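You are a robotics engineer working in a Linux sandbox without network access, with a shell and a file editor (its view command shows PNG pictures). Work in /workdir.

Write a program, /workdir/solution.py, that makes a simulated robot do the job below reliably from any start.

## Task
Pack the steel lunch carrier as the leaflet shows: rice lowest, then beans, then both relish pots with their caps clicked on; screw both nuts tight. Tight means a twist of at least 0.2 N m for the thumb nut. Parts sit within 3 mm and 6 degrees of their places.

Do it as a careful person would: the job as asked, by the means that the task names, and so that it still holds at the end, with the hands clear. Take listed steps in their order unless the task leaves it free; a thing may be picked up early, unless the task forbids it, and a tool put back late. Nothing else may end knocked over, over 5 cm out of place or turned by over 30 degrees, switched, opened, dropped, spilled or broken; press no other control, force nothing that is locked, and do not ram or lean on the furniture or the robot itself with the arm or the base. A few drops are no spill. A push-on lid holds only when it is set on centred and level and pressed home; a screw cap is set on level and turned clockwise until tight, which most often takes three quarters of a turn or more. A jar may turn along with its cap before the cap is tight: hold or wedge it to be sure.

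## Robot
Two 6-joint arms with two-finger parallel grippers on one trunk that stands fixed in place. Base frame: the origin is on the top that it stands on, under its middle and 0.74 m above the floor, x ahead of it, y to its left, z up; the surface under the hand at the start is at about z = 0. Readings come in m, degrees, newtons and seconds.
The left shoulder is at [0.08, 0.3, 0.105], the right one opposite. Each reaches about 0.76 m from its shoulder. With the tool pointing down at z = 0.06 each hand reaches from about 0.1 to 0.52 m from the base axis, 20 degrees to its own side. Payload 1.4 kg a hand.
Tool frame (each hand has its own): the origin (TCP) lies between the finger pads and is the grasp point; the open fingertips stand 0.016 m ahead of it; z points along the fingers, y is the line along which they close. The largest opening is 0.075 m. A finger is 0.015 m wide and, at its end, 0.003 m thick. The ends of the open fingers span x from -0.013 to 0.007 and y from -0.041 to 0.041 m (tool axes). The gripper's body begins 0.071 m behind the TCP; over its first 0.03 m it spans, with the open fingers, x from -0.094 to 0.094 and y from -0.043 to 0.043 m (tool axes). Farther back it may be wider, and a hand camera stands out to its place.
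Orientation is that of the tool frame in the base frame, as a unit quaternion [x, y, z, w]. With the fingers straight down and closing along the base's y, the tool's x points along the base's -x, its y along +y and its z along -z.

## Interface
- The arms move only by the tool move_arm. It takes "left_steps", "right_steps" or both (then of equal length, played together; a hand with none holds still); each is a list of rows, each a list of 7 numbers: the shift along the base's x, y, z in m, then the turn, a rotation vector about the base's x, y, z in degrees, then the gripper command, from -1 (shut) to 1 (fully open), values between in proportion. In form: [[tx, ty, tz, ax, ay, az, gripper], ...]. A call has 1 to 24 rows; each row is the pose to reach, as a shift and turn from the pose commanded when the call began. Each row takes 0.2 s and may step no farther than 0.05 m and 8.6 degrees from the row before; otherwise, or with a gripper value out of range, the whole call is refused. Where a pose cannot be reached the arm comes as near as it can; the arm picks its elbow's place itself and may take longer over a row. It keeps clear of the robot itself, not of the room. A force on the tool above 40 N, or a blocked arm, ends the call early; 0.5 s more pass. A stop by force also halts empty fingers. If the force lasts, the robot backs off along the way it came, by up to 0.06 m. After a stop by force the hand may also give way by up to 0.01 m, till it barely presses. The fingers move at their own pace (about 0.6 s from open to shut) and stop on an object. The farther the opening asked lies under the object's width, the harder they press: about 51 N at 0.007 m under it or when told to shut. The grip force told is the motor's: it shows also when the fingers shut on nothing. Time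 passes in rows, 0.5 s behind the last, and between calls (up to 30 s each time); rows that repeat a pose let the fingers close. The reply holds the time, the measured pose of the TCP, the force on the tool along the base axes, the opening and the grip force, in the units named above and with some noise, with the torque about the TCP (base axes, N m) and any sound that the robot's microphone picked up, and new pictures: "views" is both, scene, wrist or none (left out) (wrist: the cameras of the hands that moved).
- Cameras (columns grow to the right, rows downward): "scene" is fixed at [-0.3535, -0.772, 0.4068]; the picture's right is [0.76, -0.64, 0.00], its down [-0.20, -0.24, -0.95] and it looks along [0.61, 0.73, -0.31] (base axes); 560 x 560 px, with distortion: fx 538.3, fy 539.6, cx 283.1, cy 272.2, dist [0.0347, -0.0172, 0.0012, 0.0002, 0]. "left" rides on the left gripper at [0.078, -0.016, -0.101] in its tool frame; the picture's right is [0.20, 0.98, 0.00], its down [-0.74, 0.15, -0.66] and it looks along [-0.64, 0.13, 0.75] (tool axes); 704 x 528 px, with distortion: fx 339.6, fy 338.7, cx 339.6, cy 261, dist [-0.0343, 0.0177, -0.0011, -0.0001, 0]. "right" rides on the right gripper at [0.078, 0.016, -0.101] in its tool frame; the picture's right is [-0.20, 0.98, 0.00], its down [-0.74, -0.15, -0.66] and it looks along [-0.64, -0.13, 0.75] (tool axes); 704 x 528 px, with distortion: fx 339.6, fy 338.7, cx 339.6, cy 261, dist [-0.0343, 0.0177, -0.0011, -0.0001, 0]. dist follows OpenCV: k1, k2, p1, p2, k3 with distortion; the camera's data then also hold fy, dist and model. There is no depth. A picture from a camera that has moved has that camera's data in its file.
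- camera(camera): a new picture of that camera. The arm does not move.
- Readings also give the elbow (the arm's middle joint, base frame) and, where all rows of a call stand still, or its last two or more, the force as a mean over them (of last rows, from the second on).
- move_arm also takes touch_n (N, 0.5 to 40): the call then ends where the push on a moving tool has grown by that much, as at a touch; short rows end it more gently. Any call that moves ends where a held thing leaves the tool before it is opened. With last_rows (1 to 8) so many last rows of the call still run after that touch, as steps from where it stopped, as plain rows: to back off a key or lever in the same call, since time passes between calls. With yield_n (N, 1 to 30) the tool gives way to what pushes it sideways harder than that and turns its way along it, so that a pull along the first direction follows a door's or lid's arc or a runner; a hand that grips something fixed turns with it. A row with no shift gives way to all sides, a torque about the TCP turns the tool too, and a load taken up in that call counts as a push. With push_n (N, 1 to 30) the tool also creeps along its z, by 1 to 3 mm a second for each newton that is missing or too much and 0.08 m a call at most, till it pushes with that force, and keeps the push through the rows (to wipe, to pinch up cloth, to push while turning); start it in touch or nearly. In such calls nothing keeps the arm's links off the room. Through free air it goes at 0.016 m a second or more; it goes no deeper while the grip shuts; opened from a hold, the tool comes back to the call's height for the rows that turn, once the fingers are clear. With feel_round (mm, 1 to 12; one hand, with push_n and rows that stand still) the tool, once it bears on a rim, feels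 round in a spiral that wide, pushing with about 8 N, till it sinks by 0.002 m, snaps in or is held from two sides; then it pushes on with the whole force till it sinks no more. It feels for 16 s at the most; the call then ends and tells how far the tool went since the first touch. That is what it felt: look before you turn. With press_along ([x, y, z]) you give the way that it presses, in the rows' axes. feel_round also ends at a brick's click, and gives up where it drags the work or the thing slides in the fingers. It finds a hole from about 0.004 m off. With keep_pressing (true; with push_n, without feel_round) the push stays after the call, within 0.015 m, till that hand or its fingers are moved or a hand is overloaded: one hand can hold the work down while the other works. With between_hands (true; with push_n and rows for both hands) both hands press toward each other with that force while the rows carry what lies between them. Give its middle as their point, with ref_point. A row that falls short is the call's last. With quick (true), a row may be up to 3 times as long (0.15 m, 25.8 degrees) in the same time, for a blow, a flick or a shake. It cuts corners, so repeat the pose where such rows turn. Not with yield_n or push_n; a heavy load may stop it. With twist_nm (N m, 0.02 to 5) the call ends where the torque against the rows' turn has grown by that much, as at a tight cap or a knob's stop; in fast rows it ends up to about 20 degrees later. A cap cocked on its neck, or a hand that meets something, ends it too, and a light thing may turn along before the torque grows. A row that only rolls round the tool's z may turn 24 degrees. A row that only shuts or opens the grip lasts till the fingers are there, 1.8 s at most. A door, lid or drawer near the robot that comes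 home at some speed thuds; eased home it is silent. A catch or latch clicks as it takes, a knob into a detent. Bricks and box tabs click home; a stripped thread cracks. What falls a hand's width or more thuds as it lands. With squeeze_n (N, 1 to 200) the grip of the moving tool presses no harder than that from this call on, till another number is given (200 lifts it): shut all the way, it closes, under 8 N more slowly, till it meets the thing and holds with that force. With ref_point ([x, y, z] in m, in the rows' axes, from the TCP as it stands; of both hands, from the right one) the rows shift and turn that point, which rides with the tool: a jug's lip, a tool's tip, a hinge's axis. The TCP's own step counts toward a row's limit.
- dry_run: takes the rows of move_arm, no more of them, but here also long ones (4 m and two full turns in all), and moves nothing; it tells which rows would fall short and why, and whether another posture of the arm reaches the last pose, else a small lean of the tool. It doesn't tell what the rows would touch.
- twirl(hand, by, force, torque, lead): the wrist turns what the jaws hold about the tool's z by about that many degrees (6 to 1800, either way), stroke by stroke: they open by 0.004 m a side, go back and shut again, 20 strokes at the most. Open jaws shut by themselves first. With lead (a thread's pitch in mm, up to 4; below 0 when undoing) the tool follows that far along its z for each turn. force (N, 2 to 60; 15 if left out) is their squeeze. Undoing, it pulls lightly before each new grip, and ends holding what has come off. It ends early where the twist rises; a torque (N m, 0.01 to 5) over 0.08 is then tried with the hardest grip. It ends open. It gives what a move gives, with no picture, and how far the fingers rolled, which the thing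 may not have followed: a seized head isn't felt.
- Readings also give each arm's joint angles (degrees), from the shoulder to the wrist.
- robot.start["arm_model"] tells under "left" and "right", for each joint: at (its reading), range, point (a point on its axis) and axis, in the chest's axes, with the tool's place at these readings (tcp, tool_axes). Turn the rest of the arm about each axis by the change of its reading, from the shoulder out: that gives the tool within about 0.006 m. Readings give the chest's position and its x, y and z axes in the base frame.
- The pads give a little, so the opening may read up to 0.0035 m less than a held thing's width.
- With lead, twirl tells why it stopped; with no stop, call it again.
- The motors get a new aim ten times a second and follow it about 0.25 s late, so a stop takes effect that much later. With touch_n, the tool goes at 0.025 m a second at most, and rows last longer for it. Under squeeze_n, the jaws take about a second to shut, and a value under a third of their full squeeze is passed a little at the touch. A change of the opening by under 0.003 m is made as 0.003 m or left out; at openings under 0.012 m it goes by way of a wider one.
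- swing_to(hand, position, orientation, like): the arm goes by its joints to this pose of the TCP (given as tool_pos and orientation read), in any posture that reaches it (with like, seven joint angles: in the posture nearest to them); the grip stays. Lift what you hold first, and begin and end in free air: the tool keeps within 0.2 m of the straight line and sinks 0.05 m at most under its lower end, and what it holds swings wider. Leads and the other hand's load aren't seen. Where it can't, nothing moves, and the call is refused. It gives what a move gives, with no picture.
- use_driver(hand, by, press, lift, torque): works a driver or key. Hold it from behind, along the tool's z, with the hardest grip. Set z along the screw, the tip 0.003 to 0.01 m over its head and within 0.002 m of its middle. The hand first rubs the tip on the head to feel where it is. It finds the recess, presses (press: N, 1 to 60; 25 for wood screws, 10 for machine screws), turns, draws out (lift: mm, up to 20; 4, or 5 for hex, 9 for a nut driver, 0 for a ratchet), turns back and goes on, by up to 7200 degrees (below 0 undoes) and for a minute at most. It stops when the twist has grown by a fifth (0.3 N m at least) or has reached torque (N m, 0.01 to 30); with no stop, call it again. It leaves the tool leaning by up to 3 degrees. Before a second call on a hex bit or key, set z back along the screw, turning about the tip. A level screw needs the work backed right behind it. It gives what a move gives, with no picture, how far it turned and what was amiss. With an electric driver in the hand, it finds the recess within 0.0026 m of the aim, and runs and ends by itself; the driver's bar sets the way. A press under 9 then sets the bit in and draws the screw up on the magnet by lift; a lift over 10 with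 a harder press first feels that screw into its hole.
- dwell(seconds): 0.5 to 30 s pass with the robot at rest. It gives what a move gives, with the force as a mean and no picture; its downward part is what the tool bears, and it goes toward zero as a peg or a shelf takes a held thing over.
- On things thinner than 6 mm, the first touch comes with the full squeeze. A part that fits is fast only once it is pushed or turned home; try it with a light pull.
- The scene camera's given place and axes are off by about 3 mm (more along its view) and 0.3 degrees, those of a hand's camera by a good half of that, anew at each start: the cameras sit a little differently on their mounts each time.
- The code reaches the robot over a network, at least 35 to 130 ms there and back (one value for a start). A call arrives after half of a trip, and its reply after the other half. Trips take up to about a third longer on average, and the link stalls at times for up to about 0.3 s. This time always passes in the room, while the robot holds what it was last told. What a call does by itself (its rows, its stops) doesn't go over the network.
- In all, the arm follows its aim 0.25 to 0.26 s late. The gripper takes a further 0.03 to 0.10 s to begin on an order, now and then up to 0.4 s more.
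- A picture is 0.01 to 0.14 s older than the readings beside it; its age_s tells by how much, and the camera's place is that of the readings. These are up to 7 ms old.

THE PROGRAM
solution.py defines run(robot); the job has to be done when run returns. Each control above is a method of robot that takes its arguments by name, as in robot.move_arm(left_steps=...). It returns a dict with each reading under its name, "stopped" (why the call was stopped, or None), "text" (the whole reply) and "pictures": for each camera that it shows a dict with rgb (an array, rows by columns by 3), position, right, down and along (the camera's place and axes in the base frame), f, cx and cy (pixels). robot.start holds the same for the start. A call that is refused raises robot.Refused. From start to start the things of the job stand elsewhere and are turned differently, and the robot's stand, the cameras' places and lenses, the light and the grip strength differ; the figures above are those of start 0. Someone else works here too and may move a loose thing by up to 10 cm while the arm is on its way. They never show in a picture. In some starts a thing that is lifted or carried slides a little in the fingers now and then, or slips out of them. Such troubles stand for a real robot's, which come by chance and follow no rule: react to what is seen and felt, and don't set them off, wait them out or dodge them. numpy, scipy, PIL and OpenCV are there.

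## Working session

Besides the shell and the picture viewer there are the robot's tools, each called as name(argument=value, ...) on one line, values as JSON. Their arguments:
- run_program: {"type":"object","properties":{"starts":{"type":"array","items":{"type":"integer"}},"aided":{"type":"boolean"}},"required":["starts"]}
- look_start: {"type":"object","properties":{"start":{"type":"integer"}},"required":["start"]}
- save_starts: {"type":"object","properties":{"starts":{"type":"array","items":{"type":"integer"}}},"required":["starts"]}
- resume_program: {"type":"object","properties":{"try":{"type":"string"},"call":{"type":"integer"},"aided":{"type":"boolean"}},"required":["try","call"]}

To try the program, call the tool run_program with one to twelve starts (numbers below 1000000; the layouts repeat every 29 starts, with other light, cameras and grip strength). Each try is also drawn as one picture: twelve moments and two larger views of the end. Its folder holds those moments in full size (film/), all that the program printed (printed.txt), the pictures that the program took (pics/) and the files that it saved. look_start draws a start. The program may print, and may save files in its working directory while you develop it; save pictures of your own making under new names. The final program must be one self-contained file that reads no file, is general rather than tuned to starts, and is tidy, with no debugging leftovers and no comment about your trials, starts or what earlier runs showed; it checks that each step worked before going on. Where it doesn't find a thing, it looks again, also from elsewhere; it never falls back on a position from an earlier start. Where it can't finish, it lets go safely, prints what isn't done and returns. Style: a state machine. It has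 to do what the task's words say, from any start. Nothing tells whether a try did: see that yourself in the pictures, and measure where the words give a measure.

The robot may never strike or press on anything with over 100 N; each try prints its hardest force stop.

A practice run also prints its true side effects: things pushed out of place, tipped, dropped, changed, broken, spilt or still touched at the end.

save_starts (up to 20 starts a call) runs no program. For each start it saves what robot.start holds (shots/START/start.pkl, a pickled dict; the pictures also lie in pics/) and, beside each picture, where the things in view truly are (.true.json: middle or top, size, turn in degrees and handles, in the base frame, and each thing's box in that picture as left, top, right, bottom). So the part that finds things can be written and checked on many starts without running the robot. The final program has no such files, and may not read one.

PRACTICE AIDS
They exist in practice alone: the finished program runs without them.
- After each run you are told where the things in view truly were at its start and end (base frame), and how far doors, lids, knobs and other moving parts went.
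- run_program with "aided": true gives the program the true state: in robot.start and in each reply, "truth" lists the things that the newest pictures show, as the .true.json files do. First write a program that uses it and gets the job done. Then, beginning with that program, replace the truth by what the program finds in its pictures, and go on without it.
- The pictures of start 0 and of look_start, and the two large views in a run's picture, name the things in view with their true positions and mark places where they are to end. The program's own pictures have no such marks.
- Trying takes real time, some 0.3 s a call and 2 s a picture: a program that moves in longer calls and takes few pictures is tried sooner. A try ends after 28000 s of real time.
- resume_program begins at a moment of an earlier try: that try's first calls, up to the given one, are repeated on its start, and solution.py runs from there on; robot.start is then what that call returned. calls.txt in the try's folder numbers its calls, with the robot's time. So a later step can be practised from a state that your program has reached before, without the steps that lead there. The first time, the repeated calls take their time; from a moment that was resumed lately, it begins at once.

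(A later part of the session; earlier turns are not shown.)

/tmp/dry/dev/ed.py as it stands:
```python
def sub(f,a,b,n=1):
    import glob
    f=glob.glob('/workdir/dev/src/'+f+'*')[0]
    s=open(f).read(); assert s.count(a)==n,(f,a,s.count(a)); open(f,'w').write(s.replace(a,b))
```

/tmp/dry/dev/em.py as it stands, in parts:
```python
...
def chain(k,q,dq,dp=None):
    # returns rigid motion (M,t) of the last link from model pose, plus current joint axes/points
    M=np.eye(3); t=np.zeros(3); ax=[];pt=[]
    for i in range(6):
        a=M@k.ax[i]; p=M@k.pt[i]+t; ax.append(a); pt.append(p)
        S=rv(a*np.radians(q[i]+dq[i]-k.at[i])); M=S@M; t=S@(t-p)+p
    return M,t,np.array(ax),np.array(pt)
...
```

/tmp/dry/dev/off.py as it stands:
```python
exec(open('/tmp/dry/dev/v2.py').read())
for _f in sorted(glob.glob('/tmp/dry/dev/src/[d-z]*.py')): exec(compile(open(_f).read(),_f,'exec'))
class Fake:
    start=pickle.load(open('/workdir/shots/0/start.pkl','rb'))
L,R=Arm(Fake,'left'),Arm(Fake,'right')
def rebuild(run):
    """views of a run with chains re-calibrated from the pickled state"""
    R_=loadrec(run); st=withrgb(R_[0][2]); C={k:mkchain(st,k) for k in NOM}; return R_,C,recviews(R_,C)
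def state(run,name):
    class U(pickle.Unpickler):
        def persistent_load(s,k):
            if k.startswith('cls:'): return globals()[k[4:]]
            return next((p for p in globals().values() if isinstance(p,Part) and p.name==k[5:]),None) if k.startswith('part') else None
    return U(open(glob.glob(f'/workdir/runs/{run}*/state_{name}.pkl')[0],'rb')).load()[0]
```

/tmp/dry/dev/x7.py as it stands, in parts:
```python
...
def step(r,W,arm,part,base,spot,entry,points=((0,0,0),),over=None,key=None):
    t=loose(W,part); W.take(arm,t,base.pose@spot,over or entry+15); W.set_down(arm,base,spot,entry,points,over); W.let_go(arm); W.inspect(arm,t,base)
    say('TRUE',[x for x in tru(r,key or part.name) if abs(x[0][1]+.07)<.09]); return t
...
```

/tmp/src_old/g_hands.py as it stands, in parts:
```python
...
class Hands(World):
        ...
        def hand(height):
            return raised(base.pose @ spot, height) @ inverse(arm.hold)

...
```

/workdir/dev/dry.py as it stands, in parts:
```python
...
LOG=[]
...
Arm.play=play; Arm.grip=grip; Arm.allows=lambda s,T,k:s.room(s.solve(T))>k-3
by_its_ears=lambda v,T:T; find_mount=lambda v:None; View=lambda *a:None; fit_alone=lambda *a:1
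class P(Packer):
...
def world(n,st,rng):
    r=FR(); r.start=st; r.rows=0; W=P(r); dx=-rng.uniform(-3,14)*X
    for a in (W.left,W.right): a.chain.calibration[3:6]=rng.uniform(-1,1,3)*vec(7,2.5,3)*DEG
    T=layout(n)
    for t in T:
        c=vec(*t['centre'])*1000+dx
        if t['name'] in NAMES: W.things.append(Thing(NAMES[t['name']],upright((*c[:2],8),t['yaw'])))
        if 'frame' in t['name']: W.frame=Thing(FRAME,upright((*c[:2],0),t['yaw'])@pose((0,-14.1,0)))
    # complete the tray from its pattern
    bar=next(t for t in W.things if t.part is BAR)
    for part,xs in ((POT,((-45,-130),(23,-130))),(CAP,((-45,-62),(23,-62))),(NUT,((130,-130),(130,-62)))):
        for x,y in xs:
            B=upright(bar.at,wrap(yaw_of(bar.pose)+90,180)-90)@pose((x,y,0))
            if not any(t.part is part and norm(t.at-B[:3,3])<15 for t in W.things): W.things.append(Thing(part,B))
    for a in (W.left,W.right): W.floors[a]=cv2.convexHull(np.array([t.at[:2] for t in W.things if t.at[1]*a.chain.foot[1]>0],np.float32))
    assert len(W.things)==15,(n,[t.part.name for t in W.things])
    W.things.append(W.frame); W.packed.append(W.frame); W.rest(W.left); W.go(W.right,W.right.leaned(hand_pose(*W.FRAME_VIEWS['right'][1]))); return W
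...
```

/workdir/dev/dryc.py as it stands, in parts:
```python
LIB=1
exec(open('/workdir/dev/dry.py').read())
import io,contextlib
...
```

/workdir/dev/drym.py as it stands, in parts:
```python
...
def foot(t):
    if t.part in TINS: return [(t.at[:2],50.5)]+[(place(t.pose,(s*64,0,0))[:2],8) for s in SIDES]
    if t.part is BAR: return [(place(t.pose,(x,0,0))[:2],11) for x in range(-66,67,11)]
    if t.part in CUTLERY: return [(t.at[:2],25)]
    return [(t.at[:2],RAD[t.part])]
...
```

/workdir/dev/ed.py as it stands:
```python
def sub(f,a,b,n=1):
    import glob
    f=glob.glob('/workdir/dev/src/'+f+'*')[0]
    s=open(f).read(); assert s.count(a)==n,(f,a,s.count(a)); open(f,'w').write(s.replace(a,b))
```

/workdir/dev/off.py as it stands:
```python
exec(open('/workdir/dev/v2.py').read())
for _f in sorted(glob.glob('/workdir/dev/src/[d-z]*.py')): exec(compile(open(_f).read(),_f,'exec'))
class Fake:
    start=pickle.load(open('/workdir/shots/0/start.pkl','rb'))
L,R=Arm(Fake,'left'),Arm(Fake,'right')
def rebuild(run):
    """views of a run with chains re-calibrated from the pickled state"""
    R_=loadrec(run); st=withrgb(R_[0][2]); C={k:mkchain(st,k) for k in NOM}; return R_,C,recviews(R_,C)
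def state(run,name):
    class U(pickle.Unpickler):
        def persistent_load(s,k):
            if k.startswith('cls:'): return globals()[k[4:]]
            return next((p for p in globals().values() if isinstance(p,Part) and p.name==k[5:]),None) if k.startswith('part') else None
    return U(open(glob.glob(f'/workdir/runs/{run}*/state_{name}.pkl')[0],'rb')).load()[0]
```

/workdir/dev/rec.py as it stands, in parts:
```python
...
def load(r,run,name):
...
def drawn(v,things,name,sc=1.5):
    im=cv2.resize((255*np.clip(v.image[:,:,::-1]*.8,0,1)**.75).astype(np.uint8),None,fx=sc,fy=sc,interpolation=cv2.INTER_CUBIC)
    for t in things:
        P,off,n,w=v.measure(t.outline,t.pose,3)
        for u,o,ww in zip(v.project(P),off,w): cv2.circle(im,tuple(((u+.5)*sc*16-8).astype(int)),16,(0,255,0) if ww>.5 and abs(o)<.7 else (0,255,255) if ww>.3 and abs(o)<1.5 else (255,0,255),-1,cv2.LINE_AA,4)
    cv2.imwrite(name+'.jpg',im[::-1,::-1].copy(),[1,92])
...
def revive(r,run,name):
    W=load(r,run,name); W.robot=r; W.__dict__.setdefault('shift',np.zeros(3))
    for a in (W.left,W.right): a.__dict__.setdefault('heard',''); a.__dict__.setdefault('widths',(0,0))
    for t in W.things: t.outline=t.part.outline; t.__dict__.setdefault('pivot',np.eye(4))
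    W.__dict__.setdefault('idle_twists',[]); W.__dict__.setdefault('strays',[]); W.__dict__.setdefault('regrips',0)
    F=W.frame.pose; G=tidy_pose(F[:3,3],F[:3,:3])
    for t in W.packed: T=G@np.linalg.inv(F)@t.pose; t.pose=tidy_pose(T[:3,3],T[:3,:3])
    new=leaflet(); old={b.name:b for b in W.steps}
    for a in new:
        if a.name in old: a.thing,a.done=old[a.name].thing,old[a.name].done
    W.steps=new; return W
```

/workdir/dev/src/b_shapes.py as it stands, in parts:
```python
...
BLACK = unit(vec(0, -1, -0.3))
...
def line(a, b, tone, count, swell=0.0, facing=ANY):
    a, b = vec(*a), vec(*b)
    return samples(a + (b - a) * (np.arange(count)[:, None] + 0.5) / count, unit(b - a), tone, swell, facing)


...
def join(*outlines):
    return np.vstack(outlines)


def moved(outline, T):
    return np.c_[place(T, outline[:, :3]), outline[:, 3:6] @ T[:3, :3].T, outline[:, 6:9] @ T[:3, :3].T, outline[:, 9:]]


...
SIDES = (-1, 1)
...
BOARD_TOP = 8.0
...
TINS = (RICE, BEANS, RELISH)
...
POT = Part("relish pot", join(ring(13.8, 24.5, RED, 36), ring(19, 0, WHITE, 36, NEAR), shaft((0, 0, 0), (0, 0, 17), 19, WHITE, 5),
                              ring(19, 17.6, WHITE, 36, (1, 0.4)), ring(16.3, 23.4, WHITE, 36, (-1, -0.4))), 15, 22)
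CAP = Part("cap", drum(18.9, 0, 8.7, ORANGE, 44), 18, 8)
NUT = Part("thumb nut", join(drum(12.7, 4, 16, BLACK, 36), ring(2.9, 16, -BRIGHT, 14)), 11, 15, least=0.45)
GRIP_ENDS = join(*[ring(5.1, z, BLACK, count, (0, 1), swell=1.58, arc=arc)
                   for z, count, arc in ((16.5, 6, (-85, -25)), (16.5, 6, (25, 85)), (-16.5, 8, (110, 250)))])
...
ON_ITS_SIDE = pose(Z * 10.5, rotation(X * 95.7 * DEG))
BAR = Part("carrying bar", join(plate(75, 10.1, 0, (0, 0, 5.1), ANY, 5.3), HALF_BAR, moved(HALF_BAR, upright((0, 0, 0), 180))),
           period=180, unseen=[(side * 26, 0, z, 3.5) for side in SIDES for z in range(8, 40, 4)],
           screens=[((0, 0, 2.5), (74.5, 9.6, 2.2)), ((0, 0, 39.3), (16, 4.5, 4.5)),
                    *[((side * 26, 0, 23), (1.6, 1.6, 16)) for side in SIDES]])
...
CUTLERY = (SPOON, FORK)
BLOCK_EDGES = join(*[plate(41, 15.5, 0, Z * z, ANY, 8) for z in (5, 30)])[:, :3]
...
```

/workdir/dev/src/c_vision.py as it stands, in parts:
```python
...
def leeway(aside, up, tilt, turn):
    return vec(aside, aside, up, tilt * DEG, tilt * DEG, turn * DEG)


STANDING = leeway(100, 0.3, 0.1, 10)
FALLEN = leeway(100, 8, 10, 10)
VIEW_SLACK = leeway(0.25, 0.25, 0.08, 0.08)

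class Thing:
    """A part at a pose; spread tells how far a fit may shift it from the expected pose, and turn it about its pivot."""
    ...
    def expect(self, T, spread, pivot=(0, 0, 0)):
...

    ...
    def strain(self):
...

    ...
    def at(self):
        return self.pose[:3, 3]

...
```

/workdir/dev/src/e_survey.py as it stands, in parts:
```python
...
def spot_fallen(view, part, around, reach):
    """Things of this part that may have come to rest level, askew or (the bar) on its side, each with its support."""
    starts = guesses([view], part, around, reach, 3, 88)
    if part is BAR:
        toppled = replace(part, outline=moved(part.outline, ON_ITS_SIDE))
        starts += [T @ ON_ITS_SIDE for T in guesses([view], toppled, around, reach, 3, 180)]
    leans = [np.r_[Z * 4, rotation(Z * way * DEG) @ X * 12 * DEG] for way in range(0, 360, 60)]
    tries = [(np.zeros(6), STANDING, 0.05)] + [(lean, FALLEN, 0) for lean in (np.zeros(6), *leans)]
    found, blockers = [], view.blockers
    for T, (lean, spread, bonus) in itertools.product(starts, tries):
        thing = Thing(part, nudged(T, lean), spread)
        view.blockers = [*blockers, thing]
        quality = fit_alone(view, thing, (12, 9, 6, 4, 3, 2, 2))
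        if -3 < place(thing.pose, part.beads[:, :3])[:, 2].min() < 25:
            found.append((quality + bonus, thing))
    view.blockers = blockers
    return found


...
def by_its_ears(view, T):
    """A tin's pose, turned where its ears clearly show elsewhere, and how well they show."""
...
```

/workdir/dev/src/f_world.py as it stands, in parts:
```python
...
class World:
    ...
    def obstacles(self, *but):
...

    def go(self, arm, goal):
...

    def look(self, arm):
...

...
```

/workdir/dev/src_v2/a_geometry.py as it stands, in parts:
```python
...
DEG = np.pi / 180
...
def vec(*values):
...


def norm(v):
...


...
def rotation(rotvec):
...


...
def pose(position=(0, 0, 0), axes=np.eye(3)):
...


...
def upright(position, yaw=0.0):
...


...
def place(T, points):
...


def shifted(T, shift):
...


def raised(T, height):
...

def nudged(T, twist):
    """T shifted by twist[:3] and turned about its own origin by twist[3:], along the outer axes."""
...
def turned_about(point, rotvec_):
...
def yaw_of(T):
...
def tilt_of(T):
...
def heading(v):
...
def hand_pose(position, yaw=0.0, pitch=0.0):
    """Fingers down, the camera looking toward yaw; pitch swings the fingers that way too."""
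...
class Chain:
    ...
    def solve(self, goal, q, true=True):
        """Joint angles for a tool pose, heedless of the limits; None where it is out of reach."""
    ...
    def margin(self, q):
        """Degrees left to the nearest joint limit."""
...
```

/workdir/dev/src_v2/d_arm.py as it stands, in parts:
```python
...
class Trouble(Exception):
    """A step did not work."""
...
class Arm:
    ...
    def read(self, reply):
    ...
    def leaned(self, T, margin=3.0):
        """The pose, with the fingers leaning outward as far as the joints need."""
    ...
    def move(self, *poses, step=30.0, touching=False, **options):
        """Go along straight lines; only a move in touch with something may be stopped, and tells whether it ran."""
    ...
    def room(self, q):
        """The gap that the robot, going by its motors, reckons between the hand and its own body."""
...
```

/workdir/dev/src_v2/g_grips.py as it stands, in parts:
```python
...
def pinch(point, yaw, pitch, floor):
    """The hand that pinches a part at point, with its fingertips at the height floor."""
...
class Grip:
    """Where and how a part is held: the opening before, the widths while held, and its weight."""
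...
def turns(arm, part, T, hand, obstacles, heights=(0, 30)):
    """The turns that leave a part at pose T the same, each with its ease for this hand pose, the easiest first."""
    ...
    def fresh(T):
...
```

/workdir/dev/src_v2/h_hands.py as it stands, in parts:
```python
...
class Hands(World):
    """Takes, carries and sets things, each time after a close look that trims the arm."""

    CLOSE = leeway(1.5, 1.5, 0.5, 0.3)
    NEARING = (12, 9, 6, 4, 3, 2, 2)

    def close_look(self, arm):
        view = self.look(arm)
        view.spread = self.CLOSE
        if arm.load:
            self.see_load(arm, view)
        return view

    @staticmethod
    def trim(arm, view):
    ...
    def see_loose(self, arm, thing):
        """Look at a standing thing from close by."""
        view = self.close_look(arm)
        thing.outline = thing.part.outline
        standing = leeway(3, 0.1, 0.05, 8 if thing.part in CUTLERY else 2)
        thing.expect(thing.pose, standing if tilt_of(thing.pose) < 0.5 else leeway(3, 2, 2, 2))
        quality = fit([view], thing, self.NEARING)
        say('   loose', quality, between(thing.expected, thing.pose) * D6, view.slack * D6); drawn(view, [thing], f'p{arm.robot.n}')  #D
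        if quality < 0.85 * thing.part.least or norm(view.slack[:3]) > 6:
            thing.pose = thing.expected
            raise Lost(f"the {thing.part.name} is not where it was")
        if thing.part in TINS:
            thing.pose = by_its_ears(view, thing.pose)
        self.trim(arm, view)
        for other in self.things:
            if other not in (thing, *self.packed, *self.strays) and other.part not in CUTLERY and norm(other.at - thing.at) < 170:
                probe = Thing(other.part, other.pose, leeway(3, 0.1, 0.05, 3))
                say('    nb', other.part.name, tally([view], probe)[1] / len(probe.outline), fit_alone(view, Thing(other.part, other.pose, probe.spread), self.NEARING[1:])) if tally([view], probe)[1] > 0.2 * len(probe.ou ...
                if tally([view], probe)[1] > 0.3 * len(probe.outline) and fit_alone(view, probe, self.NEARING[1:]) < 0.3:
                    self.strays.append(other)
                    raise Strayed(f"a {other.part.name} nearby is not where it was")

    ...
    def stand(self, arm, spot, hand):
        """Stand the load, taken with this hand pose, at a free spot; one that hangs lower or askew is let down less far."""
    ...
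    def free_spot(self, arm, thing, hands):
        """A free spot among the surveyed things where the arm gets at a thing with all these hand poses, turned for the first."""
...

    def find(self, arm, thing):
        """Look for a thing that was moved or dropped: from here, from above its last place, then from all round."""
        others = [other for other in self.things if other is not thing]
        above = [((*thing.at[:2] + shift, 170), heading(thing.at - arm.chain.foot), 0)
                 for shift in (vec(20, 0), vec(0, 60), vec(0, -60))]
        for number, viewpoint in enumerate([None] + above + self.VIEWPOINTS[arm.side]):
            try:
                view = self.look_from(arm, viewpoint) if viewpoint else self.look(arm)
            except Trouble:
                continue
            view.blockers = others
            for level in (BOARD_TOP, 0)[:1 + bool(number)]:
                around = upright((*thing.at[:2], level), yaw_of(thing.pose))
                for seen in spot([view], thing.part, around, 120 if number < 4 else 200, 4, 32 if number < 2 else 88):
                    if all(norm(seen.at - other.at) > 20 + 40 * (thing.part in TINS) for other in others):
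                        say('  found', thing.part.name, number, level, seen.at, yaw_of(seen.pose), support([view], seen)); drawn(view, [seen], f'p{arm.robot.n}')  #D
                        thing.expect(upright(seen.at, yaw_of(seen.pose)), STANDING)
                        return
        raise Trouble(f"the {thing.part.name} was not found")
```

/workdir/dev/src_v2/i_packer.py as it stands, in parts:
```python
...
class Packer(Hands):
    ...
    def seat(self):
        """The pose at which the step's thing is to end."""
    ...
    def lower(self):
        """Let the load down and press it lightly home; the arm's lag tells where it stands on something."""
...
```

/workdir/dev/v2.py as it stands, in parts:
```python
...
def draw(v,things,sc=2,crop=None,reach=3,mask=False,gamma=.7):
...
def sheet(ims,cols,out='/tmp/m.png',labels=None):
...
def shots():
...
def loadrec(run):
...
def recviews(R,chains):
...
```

```bash
cd /workdir/dev && python3 - <<'E'
from ed import sub
sub('h_','''        standing = leeway(3, 0.1, 0.05, 8 if thing.part in CUTLERY else 2)
        thing.expect(thing.pose, standing if tilt_of(thing.pose) < 0.5 else leeway(3, 2, 2, 2))
''','''        askew = min(abs(tilt_of(thing.pose) - tilt_of(T)) for T in (np.eye(4), ON_ITS_SIDE)) > 0.5
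        thing.expect(thing.pose, leeway(4, 3, 4, 4) if askew else leeway(3, 0.1, 0.05, 8 if thing.part in CUTLERY else 2))
''')
sub('h_','''            thing.pose = by_its_ears(view, thing.pose)
''','''            thing.pose, quality = by_its_ears(view, thing.pose)
            if quality < 0.35 or abs(thing.strain[5]) > 10 * DEG:
                raise Trouble(f"the ears of the {thing.part.name} are not where they were")
''')
sub('i_','thing.pose = by_its_ears(view, thing.pose)','thing.pose, _ = by_its_ears(view, thing.pose)')
s=open('src/h_hands.py').read()
i=s.index('    def find(self, arm, thing):')
s=s[:i]+'''    def looks(self, arm, point, viewpoints=()):
        """Pictures of a point from above, each from another side, and then from these viewpoints."""
        goals = []
        for turn in np.roll((0, 35, -35), -self.searches):
            poses = [hand_pose((*point[:2], BOARD_TOP), heading(point - arm.chain.foot) + turn, pitch) @ pose(-Z * 145)
                     for pitch in (0, 8, 16, 24, -8, 32, -16)]
            goals += [T for T in poses if arm.margin(T) > 2 and arm.room(arm.solve(T)) > 9][:1]
        for goal in goals + [arm.leaned(hand_pose(*viewpoint)) for viewpoint in viewpoints]:
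            try:
                self.go(arm, goal)
            except Trouble:
                continue
            yield self.look(arm)

    def best_seen(self, view, thing, around, reach):
        """The pose near the one around at which a picture shows this thing best, apart from all others; or None."""
        view.blockers = others = [other for other in self.things if other is not thing]
        found = [(quality, seen) for quality, seen in spot_fallen(view, thing.part, around, reach)
                 if all(norm(seen.at - other.at) > (60 if thing.part in TINS else 20) for other in others)]
        quality, seen = max(found, key=lambda option: option[0], default=(0, None))
        say('  seen', thing.part.name, quality, seen and (seen.at, yaw_of(seen.pose), tilt_of(seen.pose))); drawn(view, [seen] * bool(seen), f'p{view.chain.mount[1, 3]:.0f}_{self.left.robot.n}')  #D
        return seen.pose if quality > thing.part.least else None

    def find(self, arm, thing):
        """Look for a thing that was moved or dropped, until a second picture from above bears a first one out."""
        last = upright((*thing.at[:2], BOARD_TOP), yaw_of(thing.pose))
        for number, view in enumerate(self.looks(arm, thing.at, self.VIEWPOINTS[arm.side])):
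            self.searches += 1
            guess = self.best_seen(view, thing, last, 120 if number < 3 else 200)
            if guess is None:
                continue
            second = next(self.looks(arm, guess[:3, 3]), view)
            found = self.best_seen(second, thing, upright((*guess[:2, 3], BOARD_TOP)), 18)
            if found is not None:
                return thing.expect(found, STANDING)
        raise Trouble(f"the {thing.part.name} was not found")
'''
open('src/h_hands.py','w').write(s)
sub('h_','''    NEARING = (12, 9, 6, 4, 3, 2, 2)
''','''    NEARING = (12, 9, 6, 4, 3, 2, 2)
    searches = 0
''')
sub('e_','''    tries = [(np.zeros(6), STANDING, 0.05)] + [(lean, FALLEN, 0) for lean in (np.zeros(6), *leans)]
''','''    tries = [(-np.eye(6)[2] * drop, LEVEL, 0.05) for drop in (0, BOARD_TOP)] + [(lean, FALLEN, 0) for lean in (np.zeros(6), *leans)]
''')
sub('c_','''FALLEN = leeway(100, 8, 10, 10)
''','''LEVEL = leeway(100, 0.1, 0.02, 10)
FALLEN = leeway(100, 8, 10, 10)
''')
E
cat > f1.py <<'E'
exec(open('/workdir/dev/off.py').read())
say=lambda *a,**k:print(*a); drawn=lambda *a:None
run,st,side,name,lo,hi=sys.argv[1:7]; lo,hi=int(lo),int(hi)
R_=loadrec(run); W=state(run,st); arm=getattr(W,side); part=globals()[name]
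for t in W.things: t.outline=t.part.outline
W.left.robot=type('R',(),{'n':0})
keep=[(k,kw,r if lo<=i<=hi else dict(r,pictures={})) for i,(k,kw,r) in enumerate(R_)]
V=recviews(keep,{side:arm.chain})
xy=vec(*map(float,sys.argv[7:9]))
thing=min((t for t in W.things if t.part is part and t not in W.packed),key=lambda t:norm(t.at[:2]-vec(*map(float,sys.argv[9:11]))))
ims=[];lab=[]
for v in V:
    t0=time.time(); T=W.best_seen(v,thing,upright((*xy,8)),120)
    tr=[(t['centre'],t['tilt']) for t in R_[v.n][2].get('truth',[]) if name.lower() in t['name']]
    print('   ',v.n,round(time.time()-t0,1),tr)
    ims.append(cv2.resize(draw(v,[Thing(part,T)] if T is not None else [],1),None,fx=.6,fy=.6)); lab.append(v.n)
sheet(ims[:9],3,labels=lab)
E
python3 f1.py 049_start114 s1 left LID 85 112 410 350 360 440; python3 f1.py 049_start122 s1 left LID 80 116 420 303 360 440
```

```text
  seen lid 0.9440511032525036 (array([396.03, 382.74,  15.97]), np.float64(-0.7243758166152101), np.float64(11.06217118936164))
    89 1.6 [([0.403, 0.377, 0.023], 11), ([0.363, 0.314, 0.015], 0), ([0.363, 0.184, 0.015], 0)]
  seen lid 0.995976616012848 (array([396.15, 381.57,  15.62]), np.float64(-1.8199366129348469), np.float64(11.18899475244071))
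    92 1.6 [([0.403, 0.377, 0.023], 11), ([0.363, 0.314, 0.015], 0), ([0.363, 0.184, 0.015], 0)]
  seen lid 0.8726461061220853 (array([396.62, 382.24,  16.22]), np.float64(0.12156450024840663), np.float64(11.203590278937686))
    95 1.5 [([0.403, 0.377, 0.023], 11), ([0.363, 0.314, 0.015], 0), ([0.363, 0.184, 0.015], 0)]
  seen lid 0.8738768623765089 (array([396.68, 382.25,  16.2 ]), np.float64(0.051474462906948085), np.float64(11.196118586399095))
    97 1.5 [([0.403, 0.377, 0.023], 11), ([0.363, 0.314, 0.015], 0), ([0.363, 0.184, 0.015], 0)]
  seen lid 0.9814594723390377 (array([396.13, 381.92,  15.57]), np.float64(-0.21406897755377255), np.float64(11.137513436885211))
    100 1.5 [([0.403, 0.377, 0.023], 11), ([0.363, 0.314, 0.015], 0), ([0.363, 0.184, 0.015], 0)]
  seen lid 0.8735528385304675 (array([396.58, 382.25,  16.5 ]), np.float64(1.3351993609418573), np.float64(11.14303691228522))
    103 1.5 [([0.403, 0.377, 0.023], 11), ([0.363, 0.314, 0.015], 0), ([0.363, 0.184, 0.015], 0)]
  seen lid 0.8651952254089639 (array([396.6 , 382.25,  16.5 ]), np.float64(1.4518377182179087), np.float64(11.147512606357516))
    105 1.6 [([0.403, 0.377, 0.023], 11), ([0.363, 0.314, 0.015], 0), ([0.363, 0.184, 0.015], 0)]
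  seen lid 0.9942188521226248 (array([396.03, 382.08,  15.56]), np.float64(-0.28993628528028714), np.float64(11.141267539272052))
    108 1.7 [([0.403, 0.377, 0.023], 11), ([0.363, 0.314, 0.015], 0), ([0.363, 0.184, 0.015], 0)]
  seen lid 0.875961098605874 (array([396.71, 382.66,  16.52]), np.float64(1.2206597123861709), np.float64(11.228194790312191))
    111 1.6 [([0.403, 0.377, 0.023], 11), ([0.363, 0.314, 0.015], 0), ([0.363, 0.184, 0.015], 0)]
  seen lid 0.41683024681103203 (array([419.67, 327.71,  21.75]), np.float64(-1.0400386909187989), np.float64(15.323420435709565))
    83 1.5 [([0.434, 0.333, 0.021], 18), ([0.363, 0.314, 0.015], 0), ([0.363, 0.184, 0.015], 0)]
  seen lid 0.9314376070294328 (array([427.03, 328.66,  14.11]), np.float64(1.0703228935338873), np.float64(18.09020966807614))
    86 1.5 [([0.434, 0.333, 0.021], 18), ([0.363, 0.314, 0.015], 0), ([0.363, 0.184, 0.015], 0)]
  seen lid 0.41834929994902964 (array([424.21, 328.67,  15.42]), np.float64(-1.6450455668571882), np.float64(11.438647054554238))
    89 1.5 [([0.434, 0.333, 0.021], 18), ([0.363, 0.314, 0.015], 0), ([0.363, 0.184, 0.015], 0)]
  seen lid 0.8932077817165288 (array([427.47, 329.27,  14.32]), np.float64(-0.5498770670873889), np.float64(17.93606903726977))
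    92 1.6 [([0.434, 0.333, 0.021], 18), ([0.363, 0.314, 0.015], 0), ([0.363, 0.184, 0.015], 0)]
  seen lid 0.6205029032589147 (array([435.69, 329.56,   9.24]), np.float64(0.535645464826527), np.float64(18.939718155343424))
    95 1.5 [([0.434, 0.333, 0.021], 18), ([0.363, 0.314, 0.015], 0), ([0.363, 0.184, 0.015], 0)]
  seen lid 0.4874513043016434 (array([541.58, 284.55,  -1.09]), np.float64(0.18282281804169667), np.float64(3.2385094756287165))
    98 1.6 [([0.434, 0.333, 0.021], 18), ([0.363, 0.314, 0.015], 0), ([0.363, 0.184, 0.015], 0)]
  seen lid 0.38726144120417144 (array([518.25, 327.32,   7.62]), np.float64(0.4527071676149367), np.float64(7.977298806487142))
    101 1.6 [([0.434, 0.333, 0.021], 18), ([0.363, 0.314, 0.015], 0), ([0.363, 0.184, 0.015], 0)]
  seen lid 0.4475016563922553 (array([428.09, 329.57,  12.9 ]), np.float64(-1.0695776003384283), np.float64(15.694704591573075))
    104 1.5 [([0.434, 0.333, 0.021], 18), ([0.363, 0.314, 0.015], 0), ([0.363, 0.184, 0.015], 0)]
  seen lid 0.5014643953286578 (array([428.51, 329.29,  15.84]), np.float64(-0.9071526192721246), np.float64(15.17456206339187))
    107 1.6 [([0.434, 0.333, 0.021], 18), ([0.363, 0.314, 0.015], 0), ([0.363, 0.184, 0.015], 0)]
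  seen lid 0.7877488872654866 (array([428.11, 329.09,  14.26]), np.float64(-1.1084220951399002), np.float64(17.960876262299468))
    110 1.4 [([0.434, 0.333, 0.021], 18), ([0.363, 0.314, 0.015], 0), ([0.363, 0.184, 0.015], 0)]
  seen lid 0.3900709219858156 (array([543.14, 278.9 ,  13.31]), np.float64(-0.2270893941400323), np.float64(7.1159555693066965))
    113 1.6 [([0.434, 0.333, 0.021], 18), ([0.363, 0.314, 0.015], 0), ([0.363, 0.184, 0.015], 0)]
  seen lid 0.537986627126344 (array([507.64, 388.59,  11.71]), np.float64(0.04198800441282664), np.float64(2.60418059088184))
    116 1.5 [([0.434, 0.333, 0.021], 18), ([0.363, 0.314, 0.015], 0), ([0.363, 0.184, 0.015], 0)]
```

```bash
cd /workdir/dev && grep -h '  found' ../runs/0[345]*/log.txt | awk '{print $2, $NF}' | sort | awk '{a[$1]=a[$1]" "$2} END{for(k in a) print k, a[k]}' | cut -c1-400; python3 - <<'E'
from ed import sub
sub('e_','''    leans = [np.r_[Z * 4, rotation(Z * way * DEG) @ X * 12 * DEG] for way in range(0, 360, 60)]
''','''    leans = [np.r_[Z * (lean / 2 - 2), rotation(Z * way * DEG) @ X * lean * DEG] for lean in (10, 20) for way in range(0, 360, 60)]
''')
E
python3 f1.py 049_start122 s1 left LID 80 116 420 303 360 440 | grep seen | sed 's/np.float64//g' | cut -c1-110
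```

```text
relish  0.35 0.74 0.86 0.9
cap  0.76 0.98
lid  0.55 0.56 0.57 0.76 0.76 0.93 0.94 0.95 0.96 0.98 0.98 0.98 0.98 0.99 0.99 0.99
bean  0.7 0.75
rice  0.74 0.74 0.83
carrying  0.62 0.68 0.82 0.83 0.87
thumb  0.46
spoon  0.56 0.6
fork  0.6 0.72
  seen lid 0.46477605417628753 (array([420.54, 327.96,  21.89]), (-1.1646477915672004), (17.15002353000737))
  seen lid 0.9341415362492684 (array([427.02, 328.66,  14.12]), (2.4399640508537552), (18.107566498617423))
  seen lid 0.8884729879935408 (array([427.45, 328.84,  14.23]), (0.5025623619117694), (17.887612381118316))
  seen lid 0.8932077817165288 (array([427.47, 329.27,  14.32]), (-0.5498770670873889), (17.93606903726977))
  seen lid 0.5596224811707049 (array([444.17, 329.77,   3.36]), (0.07044755260918703), (13.0200725080424))
  seen lid 0.5149421281658817 (array([535.67, 311.39,  18.18]), (2.0385709671725465), (22.34900239621579))
  seen lid 0.38726144120417144 (array([518.25, 327.32,   7.62]), (0.4527071676149367), (7.977298806487142))
  seen lid 0.4678082081616429 (array([432.94, 331.13,  10.19]), (-0.9694746414404785), (14.976166394519758))
  seen lid 0.4823675188430104 (array([428.08, 328.75,  15.38]), (-0.6114228042373248), (16.011874042815016))
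  seen lid 0.7872686649996797 (array([428.16, 329.06,  14.2 ]), (-0.9904052598838842), (17.950574895526938))
  seen lid 0.3400610515872814 (array([470.55, 345.57,  33.84]), (-2.3870350533895737), (23.094412285204882))
  seen lid 0.5288637160745441 (array([506.78, 387.78,  10.7 ]), (-0.15832984981027584), (2.5844117234147417))
```

View /tmp/m.png

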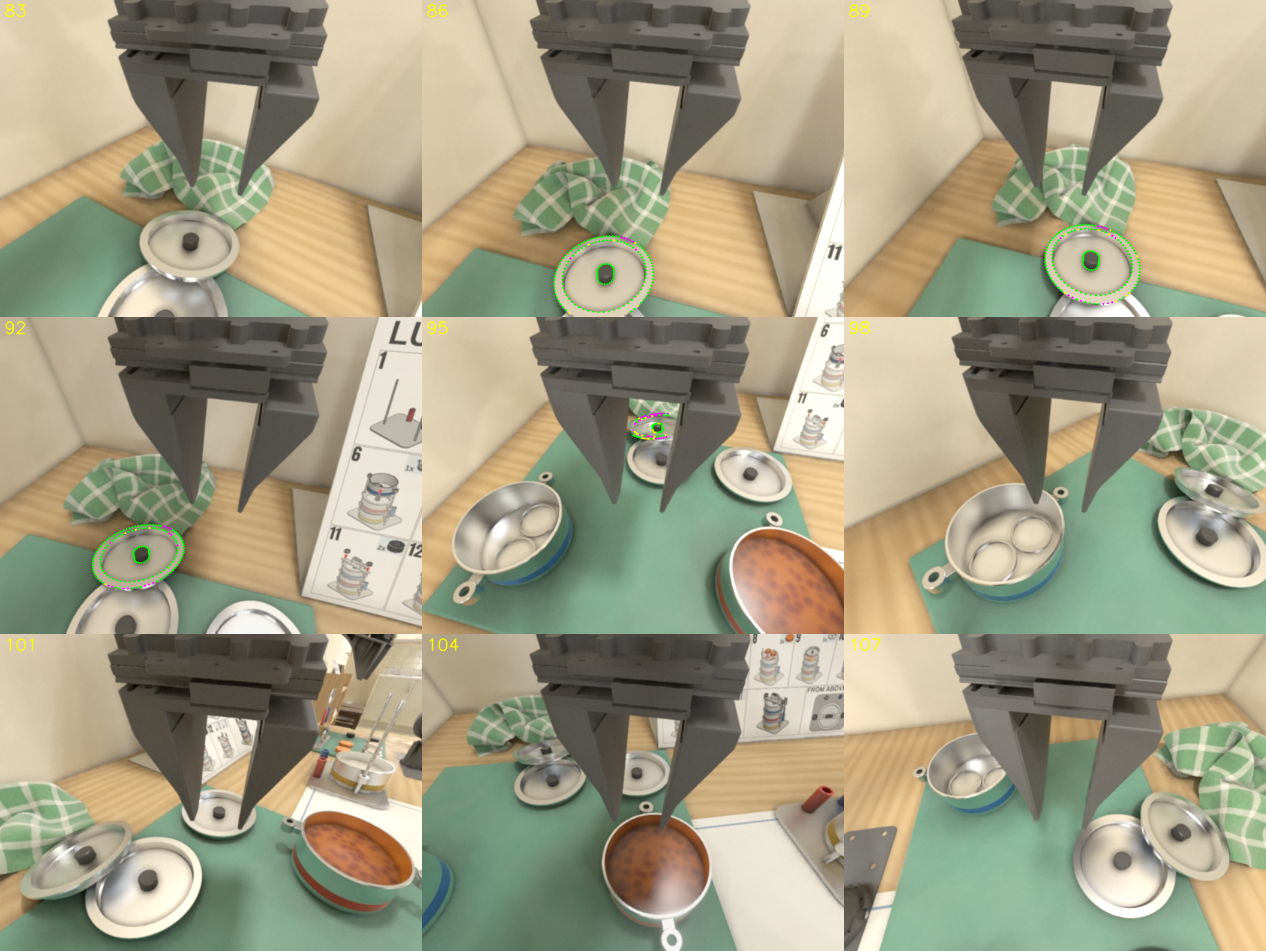

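```bash
cd /workdir/dev && python3 - <<'E'
from ed import sub
sub('g_','''    """Hand poses that serve only to move a part that stands close to the arm's foot."""
''','''    """Hand poses that serve only to move a part that stands close to the arm's foot, or a bar that lies on its side."""
''')
sub('g_','''    return hands + [shifted(hand, 4 * X) for hand in hands if part in (POT, CAP, NUT)]
''','''    if part is BAR:
        return hands + [turned_about(Z * GRIP_HEIGHT, X * side * 88 * DEG) @ pinch(Z * GRIP_HEIGHT, 0, pitch, GRIP_HEIGHT - 4)
                        for pitch in (0, 12, -12, 24) for side in SIDES]
    return hands + [shifted(hand, 4 * X) for hand in hands if part in (POT, CAP, NUT)]


def for_standing(hand):
    """The hand pose with which a load is set down; a bar held from its side is left askew, and falls onto its feet."""
    roll = np.arctan2(hand[1, 2], -hand[2, 2]) / DEG
    return nudged(hand, np.r_[0, 0, 0, X * (np.clip(roll, -65, 65) - roll) * DEG])
''')
sub('g_','BAR: Grip([((-7, 0, 39.4), 0)]','BAR: Grip([((-7, 0, GRIP_HEIGHT), 0)]')
sub('b_','''BOARD_TOP = 8.0
''','''GRIP_HEIGHT = 39.3
BOARD_TOP = 8.0
''')
sub('b_','''HALF_BAR = join(moved(GRIP_ENDS, pose((0, 0, 39.3), rotation(Y * 90 * DEG))), line((-16, 0, 39.3), (16, 0, 39.3), BLACK, 8, 6.67),
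''','''HALF_BAR = join(moved(GRIP_ENDS, pose(Z * GRIP_HEIGHT, rotation(Y * 90 * DEG))),
                line((-16, 0, GRIP_HEIGHT), (16, 0, GRIP_HEIGHT), BLACK, 8, 6.67),
''')
sub('b_','((0, 0, 39.3), (16, 4.5, 4.5))','((0, 0, GRIP_HEIGHT), (16, 4.5, 4.5))')
sub('g_','''    def fresh(T):
        return all(''','''    def usable(T):
        return tilt_of(T) > 120 and all(''')
sub('g_','if fresh(T @ hand)]','if usable(T @ hand)]')
sub('d_','''            tilt = tilt_of(T @ self.hold) * (1 if self.load.part in (POT, *TINS) else 0.4)''','''            tilt = tilt_of(T @ self.hold) * (self.load.part in (POT, *TINS))''')
sub('h_','''        """Ease off, open, and rise clear of what was held."""''','''        """Ease off, open, and rise clear of what was held; a hand that lies low draws back instead."""''')
sub('h_','''        arm.load = None
        arm.move(arm.leaned(raised(arm.pose, 25), 1), step=10)
''','''        arm.load = None
        arm.move(arm.leaned(raised(arm.pose, 25) if tilt_of(arm.pose) > 125 else arm.pose @ pose(-Z * 40), 1), step=10)
''')
sub('h_','''        goal = spot @ hand
''','''        goal = spot @ for_standing(hand)
''')
sub('h_','rated = [turns(arm, thing.part, T, hand, obstacles)[0] for hand in hands]','rated = [turns(arm, thing.part, T, for_standing(hand), obstacles)[0] for hand in hands]')
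sub('i_','''        rating, spot = turns(arm, arm.load.part, self.origin, self.hand, self.obstacles(arm.load))[0]
        self.stand(arm, spot if rating > 0 or arm.load.part in CUTLERY else self.free_spot(arm, arm.load, [self.hand]), self.hand)
''','''        rating, spot = turns(arm, arm.load.part, self.origin, self.hand, self.obstacles(arm.load))[0]
        if arm.load.part not in CUTLERY and (rating <= 0 or tilt_of(spot) > 3):
            spot = self.free_spot(arm, arm.load, [self.hand])
        self.stand(arm, spot, self.hand)
''')
sub('i_','''        """Stand the load where it was taken, to grip it anew."""''','''        """Stand the load where it was taken, or else at a free spot, to grip it anew."""''')
sub('i_','''        things = [step.thing] if step.thing else [t for t in self.things if t.part is step.part and t not in self.packed]
''','''        things = [step.thing] if step.thing else [t for t in self.things if t.part is step.part and t not in self.packed]
        things.sort(key=lambda thing: norm(thing.at - self.seat[:3, 3]))
''')
E
sed -i 's/by_its_ears=lambda v,T:T;/by_its_ears=lambda v,T:(T,1);/' dry.py
python3 - <<'E'
s=open('/workdir/dev/dry.py').read()
s=s.replace("    assert len(W.things)==15","    a,b=(t.at for t in W.things if t.part in CUTLERY); W.fixtures=np.c_[place(upright((a+b)/2,heading(a-b)),BLOCK_EDGES),np.ones(len(BLOCK_EDGES))]\n    assert len(W.things)==15")
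open('/workdir/dev/dry.py','w').write(s)
s=open('/workdir/dev/rec.py').read()
s=s.replace("W.__dict__.setdefault('shift',np.zeros(3))","W.__dict__.setdefault('shift',np.zeros(3)); W.__dict__.setdefault('fixtures',np.zeros((0,4)))")
open('/workdir/dev/rec.py','w').write(s)
E
cat > dryb.py <<'E'
LIB=1
exec(open('/workdir/dev/dry.py').read())
import io,contextlib
from collections import Counter
S=dict(shots()); K=int(os.environ.get('K',4))
def cp(W):
    memo={id(p):p for p in globals().values() if isinstance(p,Part)}; memo[id(W.robot)]=W.robot
    return copy.deepcopy(W,memo)
for n in map(int,sys.argv[1:]):
    rng=np.random.default_rng(n); W=world(n,S[n],rng); steps=W.steps
    W.steps=steps[:10]
    with contextlib.redirect_stdout(io.StringIO()): W.run(W.next_step)
    W.steps=steps[:11]
    for _ in range(K):
        V=cp(W); t=next(t for t in V.things if t.part is BAR); T0=t.pose
        t.pose=upright(t.at+vec(rng.uniform(-50,20),rng.uniform(-10,90),0),yaw_of(T0)+rng.uniform(-30,30)+180*rng.integers(2))@ON_ITS_SIDE
        V.steps[10].thing=t; at=t.at.round(); yaw=round(yaw_of(t.pose)); out=io.StringIO(); LOG.clear(); t0=time.time()
        with contextlib.redirect_stdout(out): V.run(V.next_step)
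        msg={a[:60]:v for a,v in Counter(out.getvalue().split('\n')).items() if a and 'is packed' not in a}
        print(n,at[:2],yaw,[round(float(a[2]),1) for a in LOG if a[0]=='  grasp'],[a[1:] for a in LOG if a[0] in('  spot','  narrow')][:3],msg,'%ds'%(time.time()-t0),flush=True)
E
timeout 550 python3 dryb.py 0 1 2
```

```text
0 [ 279. -246.] -62 [6.3, 6.3, 6.3, 6.3, 6.3, 6.3, 6.3, 6.3, 6.3, 6.3, 6.3, 6.3, 6.3, 6.3, 6.3, 6.3, 6.3, 6.3, 6.3, 6.3, 6.3] [(107, 30, -inf, array([ 260., -390.,    8.])), (107, 30, -inf, array([ 260., -390.,    8.])), (107, 30, -inf, array([ 260., -390.,    8.]))] {'carrying bar: there is no free spot for the carrying bar': 21, 'Not done: carrying bar': 1} 15s
0 [ 228. -214.] 64 [8.8, 8.8, 8.8, 8.8, 8.8, 8.8, 8.8, 8.8, 8.8, 8.8, 8.8, 8.8, 8.8, 8.8, 8.8, 8.8, 8.8, 8.8, 8.8, 8.8, 8.8] [(107, 30, -inf, array([ 260., -390.,    8.])), (107, 30, -inf, array([ 260., -390.,    8.])), (107, 30, -inf, array([ 260., -390.,    8.]))] {'carrying bar: there is no free spot for the carrying bar': 21, 'Not done: carrying bar': 1} 13s
0 [ 279. -282.] -66 [6.9, 6.9, 6.9, 6.9, 6.9, 6.9, 6.9, 6.9, 6.9, 6.9, 6.9, 6.9, 6.9, 6.9, 6.9, 6.9, 6.9, 6.9, 6.9, 6.9, 6.9] [(107, 30, -inf, array([ 260., -390.,    8.])), (107, 30, -inf, array([ 260., -390.,    8.])), (107, 30, -inf, array([ 260., -390.,    8.]))] {'carrying bar: there is no free spot for the carrying bar': 21, 'Not done: carrying bar': 1} 15s
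0 [ 249. -258.] 64 [8.8, 8.8, 8.8, 8.8, 8.8, 8.8, 8.8, 8.8, 8.8, 8.8, 8.8, 8.8, 8.8, 8.8, 8.8, 8.8, 8.8, 8.8, 8.8, 8.8, 8.8] [(107, 30, -inf, array([ 260., -390.,    8.])), (107, 30, -inf, array([ 260., -390.,    8.])), (107, 30, -inf, array([ 260., -390.,    8.]))] {'carrying bar: there is no free spot for the carrying bar': 21, 'Not done: carrying bar': 1} 13s
1 [ 263. -221.] 62 [8.8, 8.8, 8.8, 8.8, 8.8, 8.8, 8.8, 8.8, 8.8, 8.8, 8.8, 8.8, 8.8, 8.8, 8.8, 8.8, 8.8, 8.8, 8.8, 8.8, 8.8] [(84, 30, -inf, array([ 260., -390.,    8.])), (84, 30, -inf, array([ 260., -390.,    8.])), (84, 30, -inf, array([ 260., -390.,    8.]))] {'carrying bar: there is no free spot for the carrying bar': 21, 'Not done: carrying bar': 1} 14s
1 [ 272. -243.] 107 [8.6, 8.6, 8.6, 8.6, 8.6, 8.6, 8.6, 8.6, 8.6, 8.6, 8.6, 8.6, 8.6, 8.6, 8.6, 8.6, 8.6, 8.6, 8.6, 8.6, 8.6] [(84, 30, -inf, array([ 260., -390.,    8.])), (84, 30, -inf, array([ 260., -390.,    8.])), (84, 30, -inf, array([ 260., -390.,    8.]))] {'carrying bar: there is no free spot for the carrying bar': 21, 'Not done: carrying bar': 1} 14s
1 [ 256. -231.] -112 [-0.9, -0.9, -0.9, -0.9, -0.9, -0.9, -0.9, -0.9, -0.9, -0.9, -0.9, -0.9, -0.9, -0.9, -0.9, -0.9, -0.9, -0.9, -0.9, -0.9, -0.9] [(84, 30, -inf, array([ 260., -390.,    8.])), (84, 30, -inf, array([ 260., -390.,    8.])), (84, 30, -inf, array([ 260., -390.,    8.]))] {'carrying bar: there is no free spot for the carrying bar': 21, 'Not done: carrying bar': 1} 18s
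1 [ 249. -250.] -75 [6.3, 6.3, 6.3, 6.3, 6.3, 6.3, 6.3, 6.3, 6.3, 6.3, 6.3, 6.3, 6.3, 6.3, 6.3, 6.3, 6.3, 6.3, 6.3, 6.3, 6.3] [(84, 30, -inf, array([ 260., -390.,    8.])), (84, 30, -inf, array([ 260., -390.,    8.])), (84, 30, -inf, array([ 260., -390.,    8.]))] {'carrying bar: there is no free spot for the carrying bar': 21, 'Not done: carrying bar': 1} 17s
2 [ 242. -249.] -81 [4.8, 4.8, 4.8, 4.8, 4.8, 4.8, 4.8, 4.8, 4.8, 4.8, 4.8, 4.8, 4.8, 4.8, 4.8, 4.8, 4.8, 4.8, 4.8, 4.8, 4.8] [(71, 30, -inf, array([ 270., -360.,    8.])), (71, 30, -inf, array([ 270., -360.,    8.])), (71, 30, -inf, array([ 270., -360.,    8.]))] {'carrying bar: there is no free spot for the carrying bar': 21, 'Not done: carrying bar': 1} 17s
2 [ 249. -233.] 100 [8.7, 8.7, 8.7, 8.7, 8.7, 8.7, 8.7, 8.7, 8.7, 8.7, 8.7, 8.7, 8.7, 8.7, 8.7, 8.7, 8.7, 8.7, 8.7, 8.7, 8.7] [(71, 30, -inf, array([ 270., -360.,    8.])), (71, 30, -inf, array([ 270., -360.,    8.])), (71, 30, -inf, array([ 270., -360.,    8.]))] {'carrying bar: there is no free spot for the carrying bar': 21, 'Not done: carrying bar': 1} 16s
2 [ 268. -213.] 118 [8.7, 8.7, 8.7, 8.7, 8.7, 8.7, 8.7, 8.7, 8.7, 8.7, 8.7, 8.7, 8.7, 8.7, 8.7, 8.7, 8.7, 8.7, 8.7, 8.7, 8.7] [(71, 30, -inf, array([ 270., -360.,    8.])), (71, 30, -inf, array([ 270., -360.,    8.])), (71, 30, -inf, array([ 270., -360.,    8.]))] {'carrying bar: there is no free spot for the carrying bar': 21, 'Not done: carrying bar': 1} 15s
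2 [ 266. -257.] 81 [8.7, 8.7, 8.7, 8.7, 8.7, 8.7, 8.7, 8.7, 8.7, 8.7, 8.7, 8.7, 8.7, 8.7, 8.7, 8.7, 8.7, 8.7, 8.7, 8.7, 8.7] [(71, 30, -inf, array([ 270., -360.,    8.])), (71, 30, -inf, array([ 270., -360.,    8.])), (71, 30, -inf, array([ 270., -360.,    8.]))] {'carrying bar: there is no free spot for the carrying bar': 21, 'Not done: carrying bar': 1} 16s
```

```bash
cd /workdir/dev && cat > t7.py <<'E'
exec(open('/workdir/dev/off.py').read())
print(R.chain.low/DEG,R.chain.high/DEG)
for pitch in (0,24,45):
  for roll in (55,60,65):
    h=turned_about(Z*GRIP_HEIGHT,X*roll*DEG)@pinch(Z*GRIP_HEIGHT,0,pitch,GRIP_HEIGHT-4)
    row=[]
    for x in range(200,461,30):
        best=(-99,0,None)
        for yaw in range(0,360,10):
            T=upright((x,-300,12),yaw)@h; q=R.solve(T); m=R.chain.margin(q)
            if m>-50: m=min(m,R.room(q))
            if m>best[0]: best=(m,yaw,q)
        row.append('%3d@%3d'%best[:2])
    print(pitch,roll,*row, best[2]/DEG)
E
python3 t7.py
```

```text
[-148.  -88.    2.  -88.    2. -118.] [173. 118. 175.  88. 178. 118.]
0 55   6@  0  12@350  21@340  33@330  32@320  33@320  34@320  39@310  40@310 [-23.23  13.16 126.03   7.37  42.48  41.17]
0 60   3@  0   9@350  18@340  28@330  27@330  28@320  28@320  34@310  35@310 [-24.58  14.02 129.49  -0.86  37.98  43.34]
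0 65   4@350   5@350  14@340  24@330  23@330  23@340  23@320  30@310  31@310 [-25.77  15.51 132.86 -10.48  33.66  46.53]
24 55   6@ 20   8@ 20  17@ 10  30@  0  29@  0  29@350  34@340  35@340  37@330 [-22.05   7.41 135.11  -7.37  46.27  38.58]
24 60   3@ 20   9@ 10  12@ 10  26@  0  25@  0  24@350  29@340  30@340  32@330 [-23.68   9.4  137.59 -14.94  41.58  41.97]
24 65   0@ 20   6@ 10  11@  0  22@  0  22@  0  21@340  24@340  25@340  27@330 [-25.1   12.06 140.01 -23.9   37.19  46.32]
45 55   3@ 30   6@ 30  10@ 30  23@ 20  22@ 20  22@ 10  23@ 10  29@  0  31@  0 [-25.04  11.6  133.62 -10.27  33.89  23.18]
45 60   1@ 30   3@ 30  12@ 20  21@ 20  19@ 20  18@ 20  19@  0  25@  0  27@  0 [-26.3   14.22 134.25 -14.95  29.78  27.41]
45 65   0@ 30   0@ 30  10@ 20  16@ 20  17@ 20  16@ 20  18@  0  21@  0  23@  0 [-27.36  17.06 135.1  -21.03  25.92  32.65]
```

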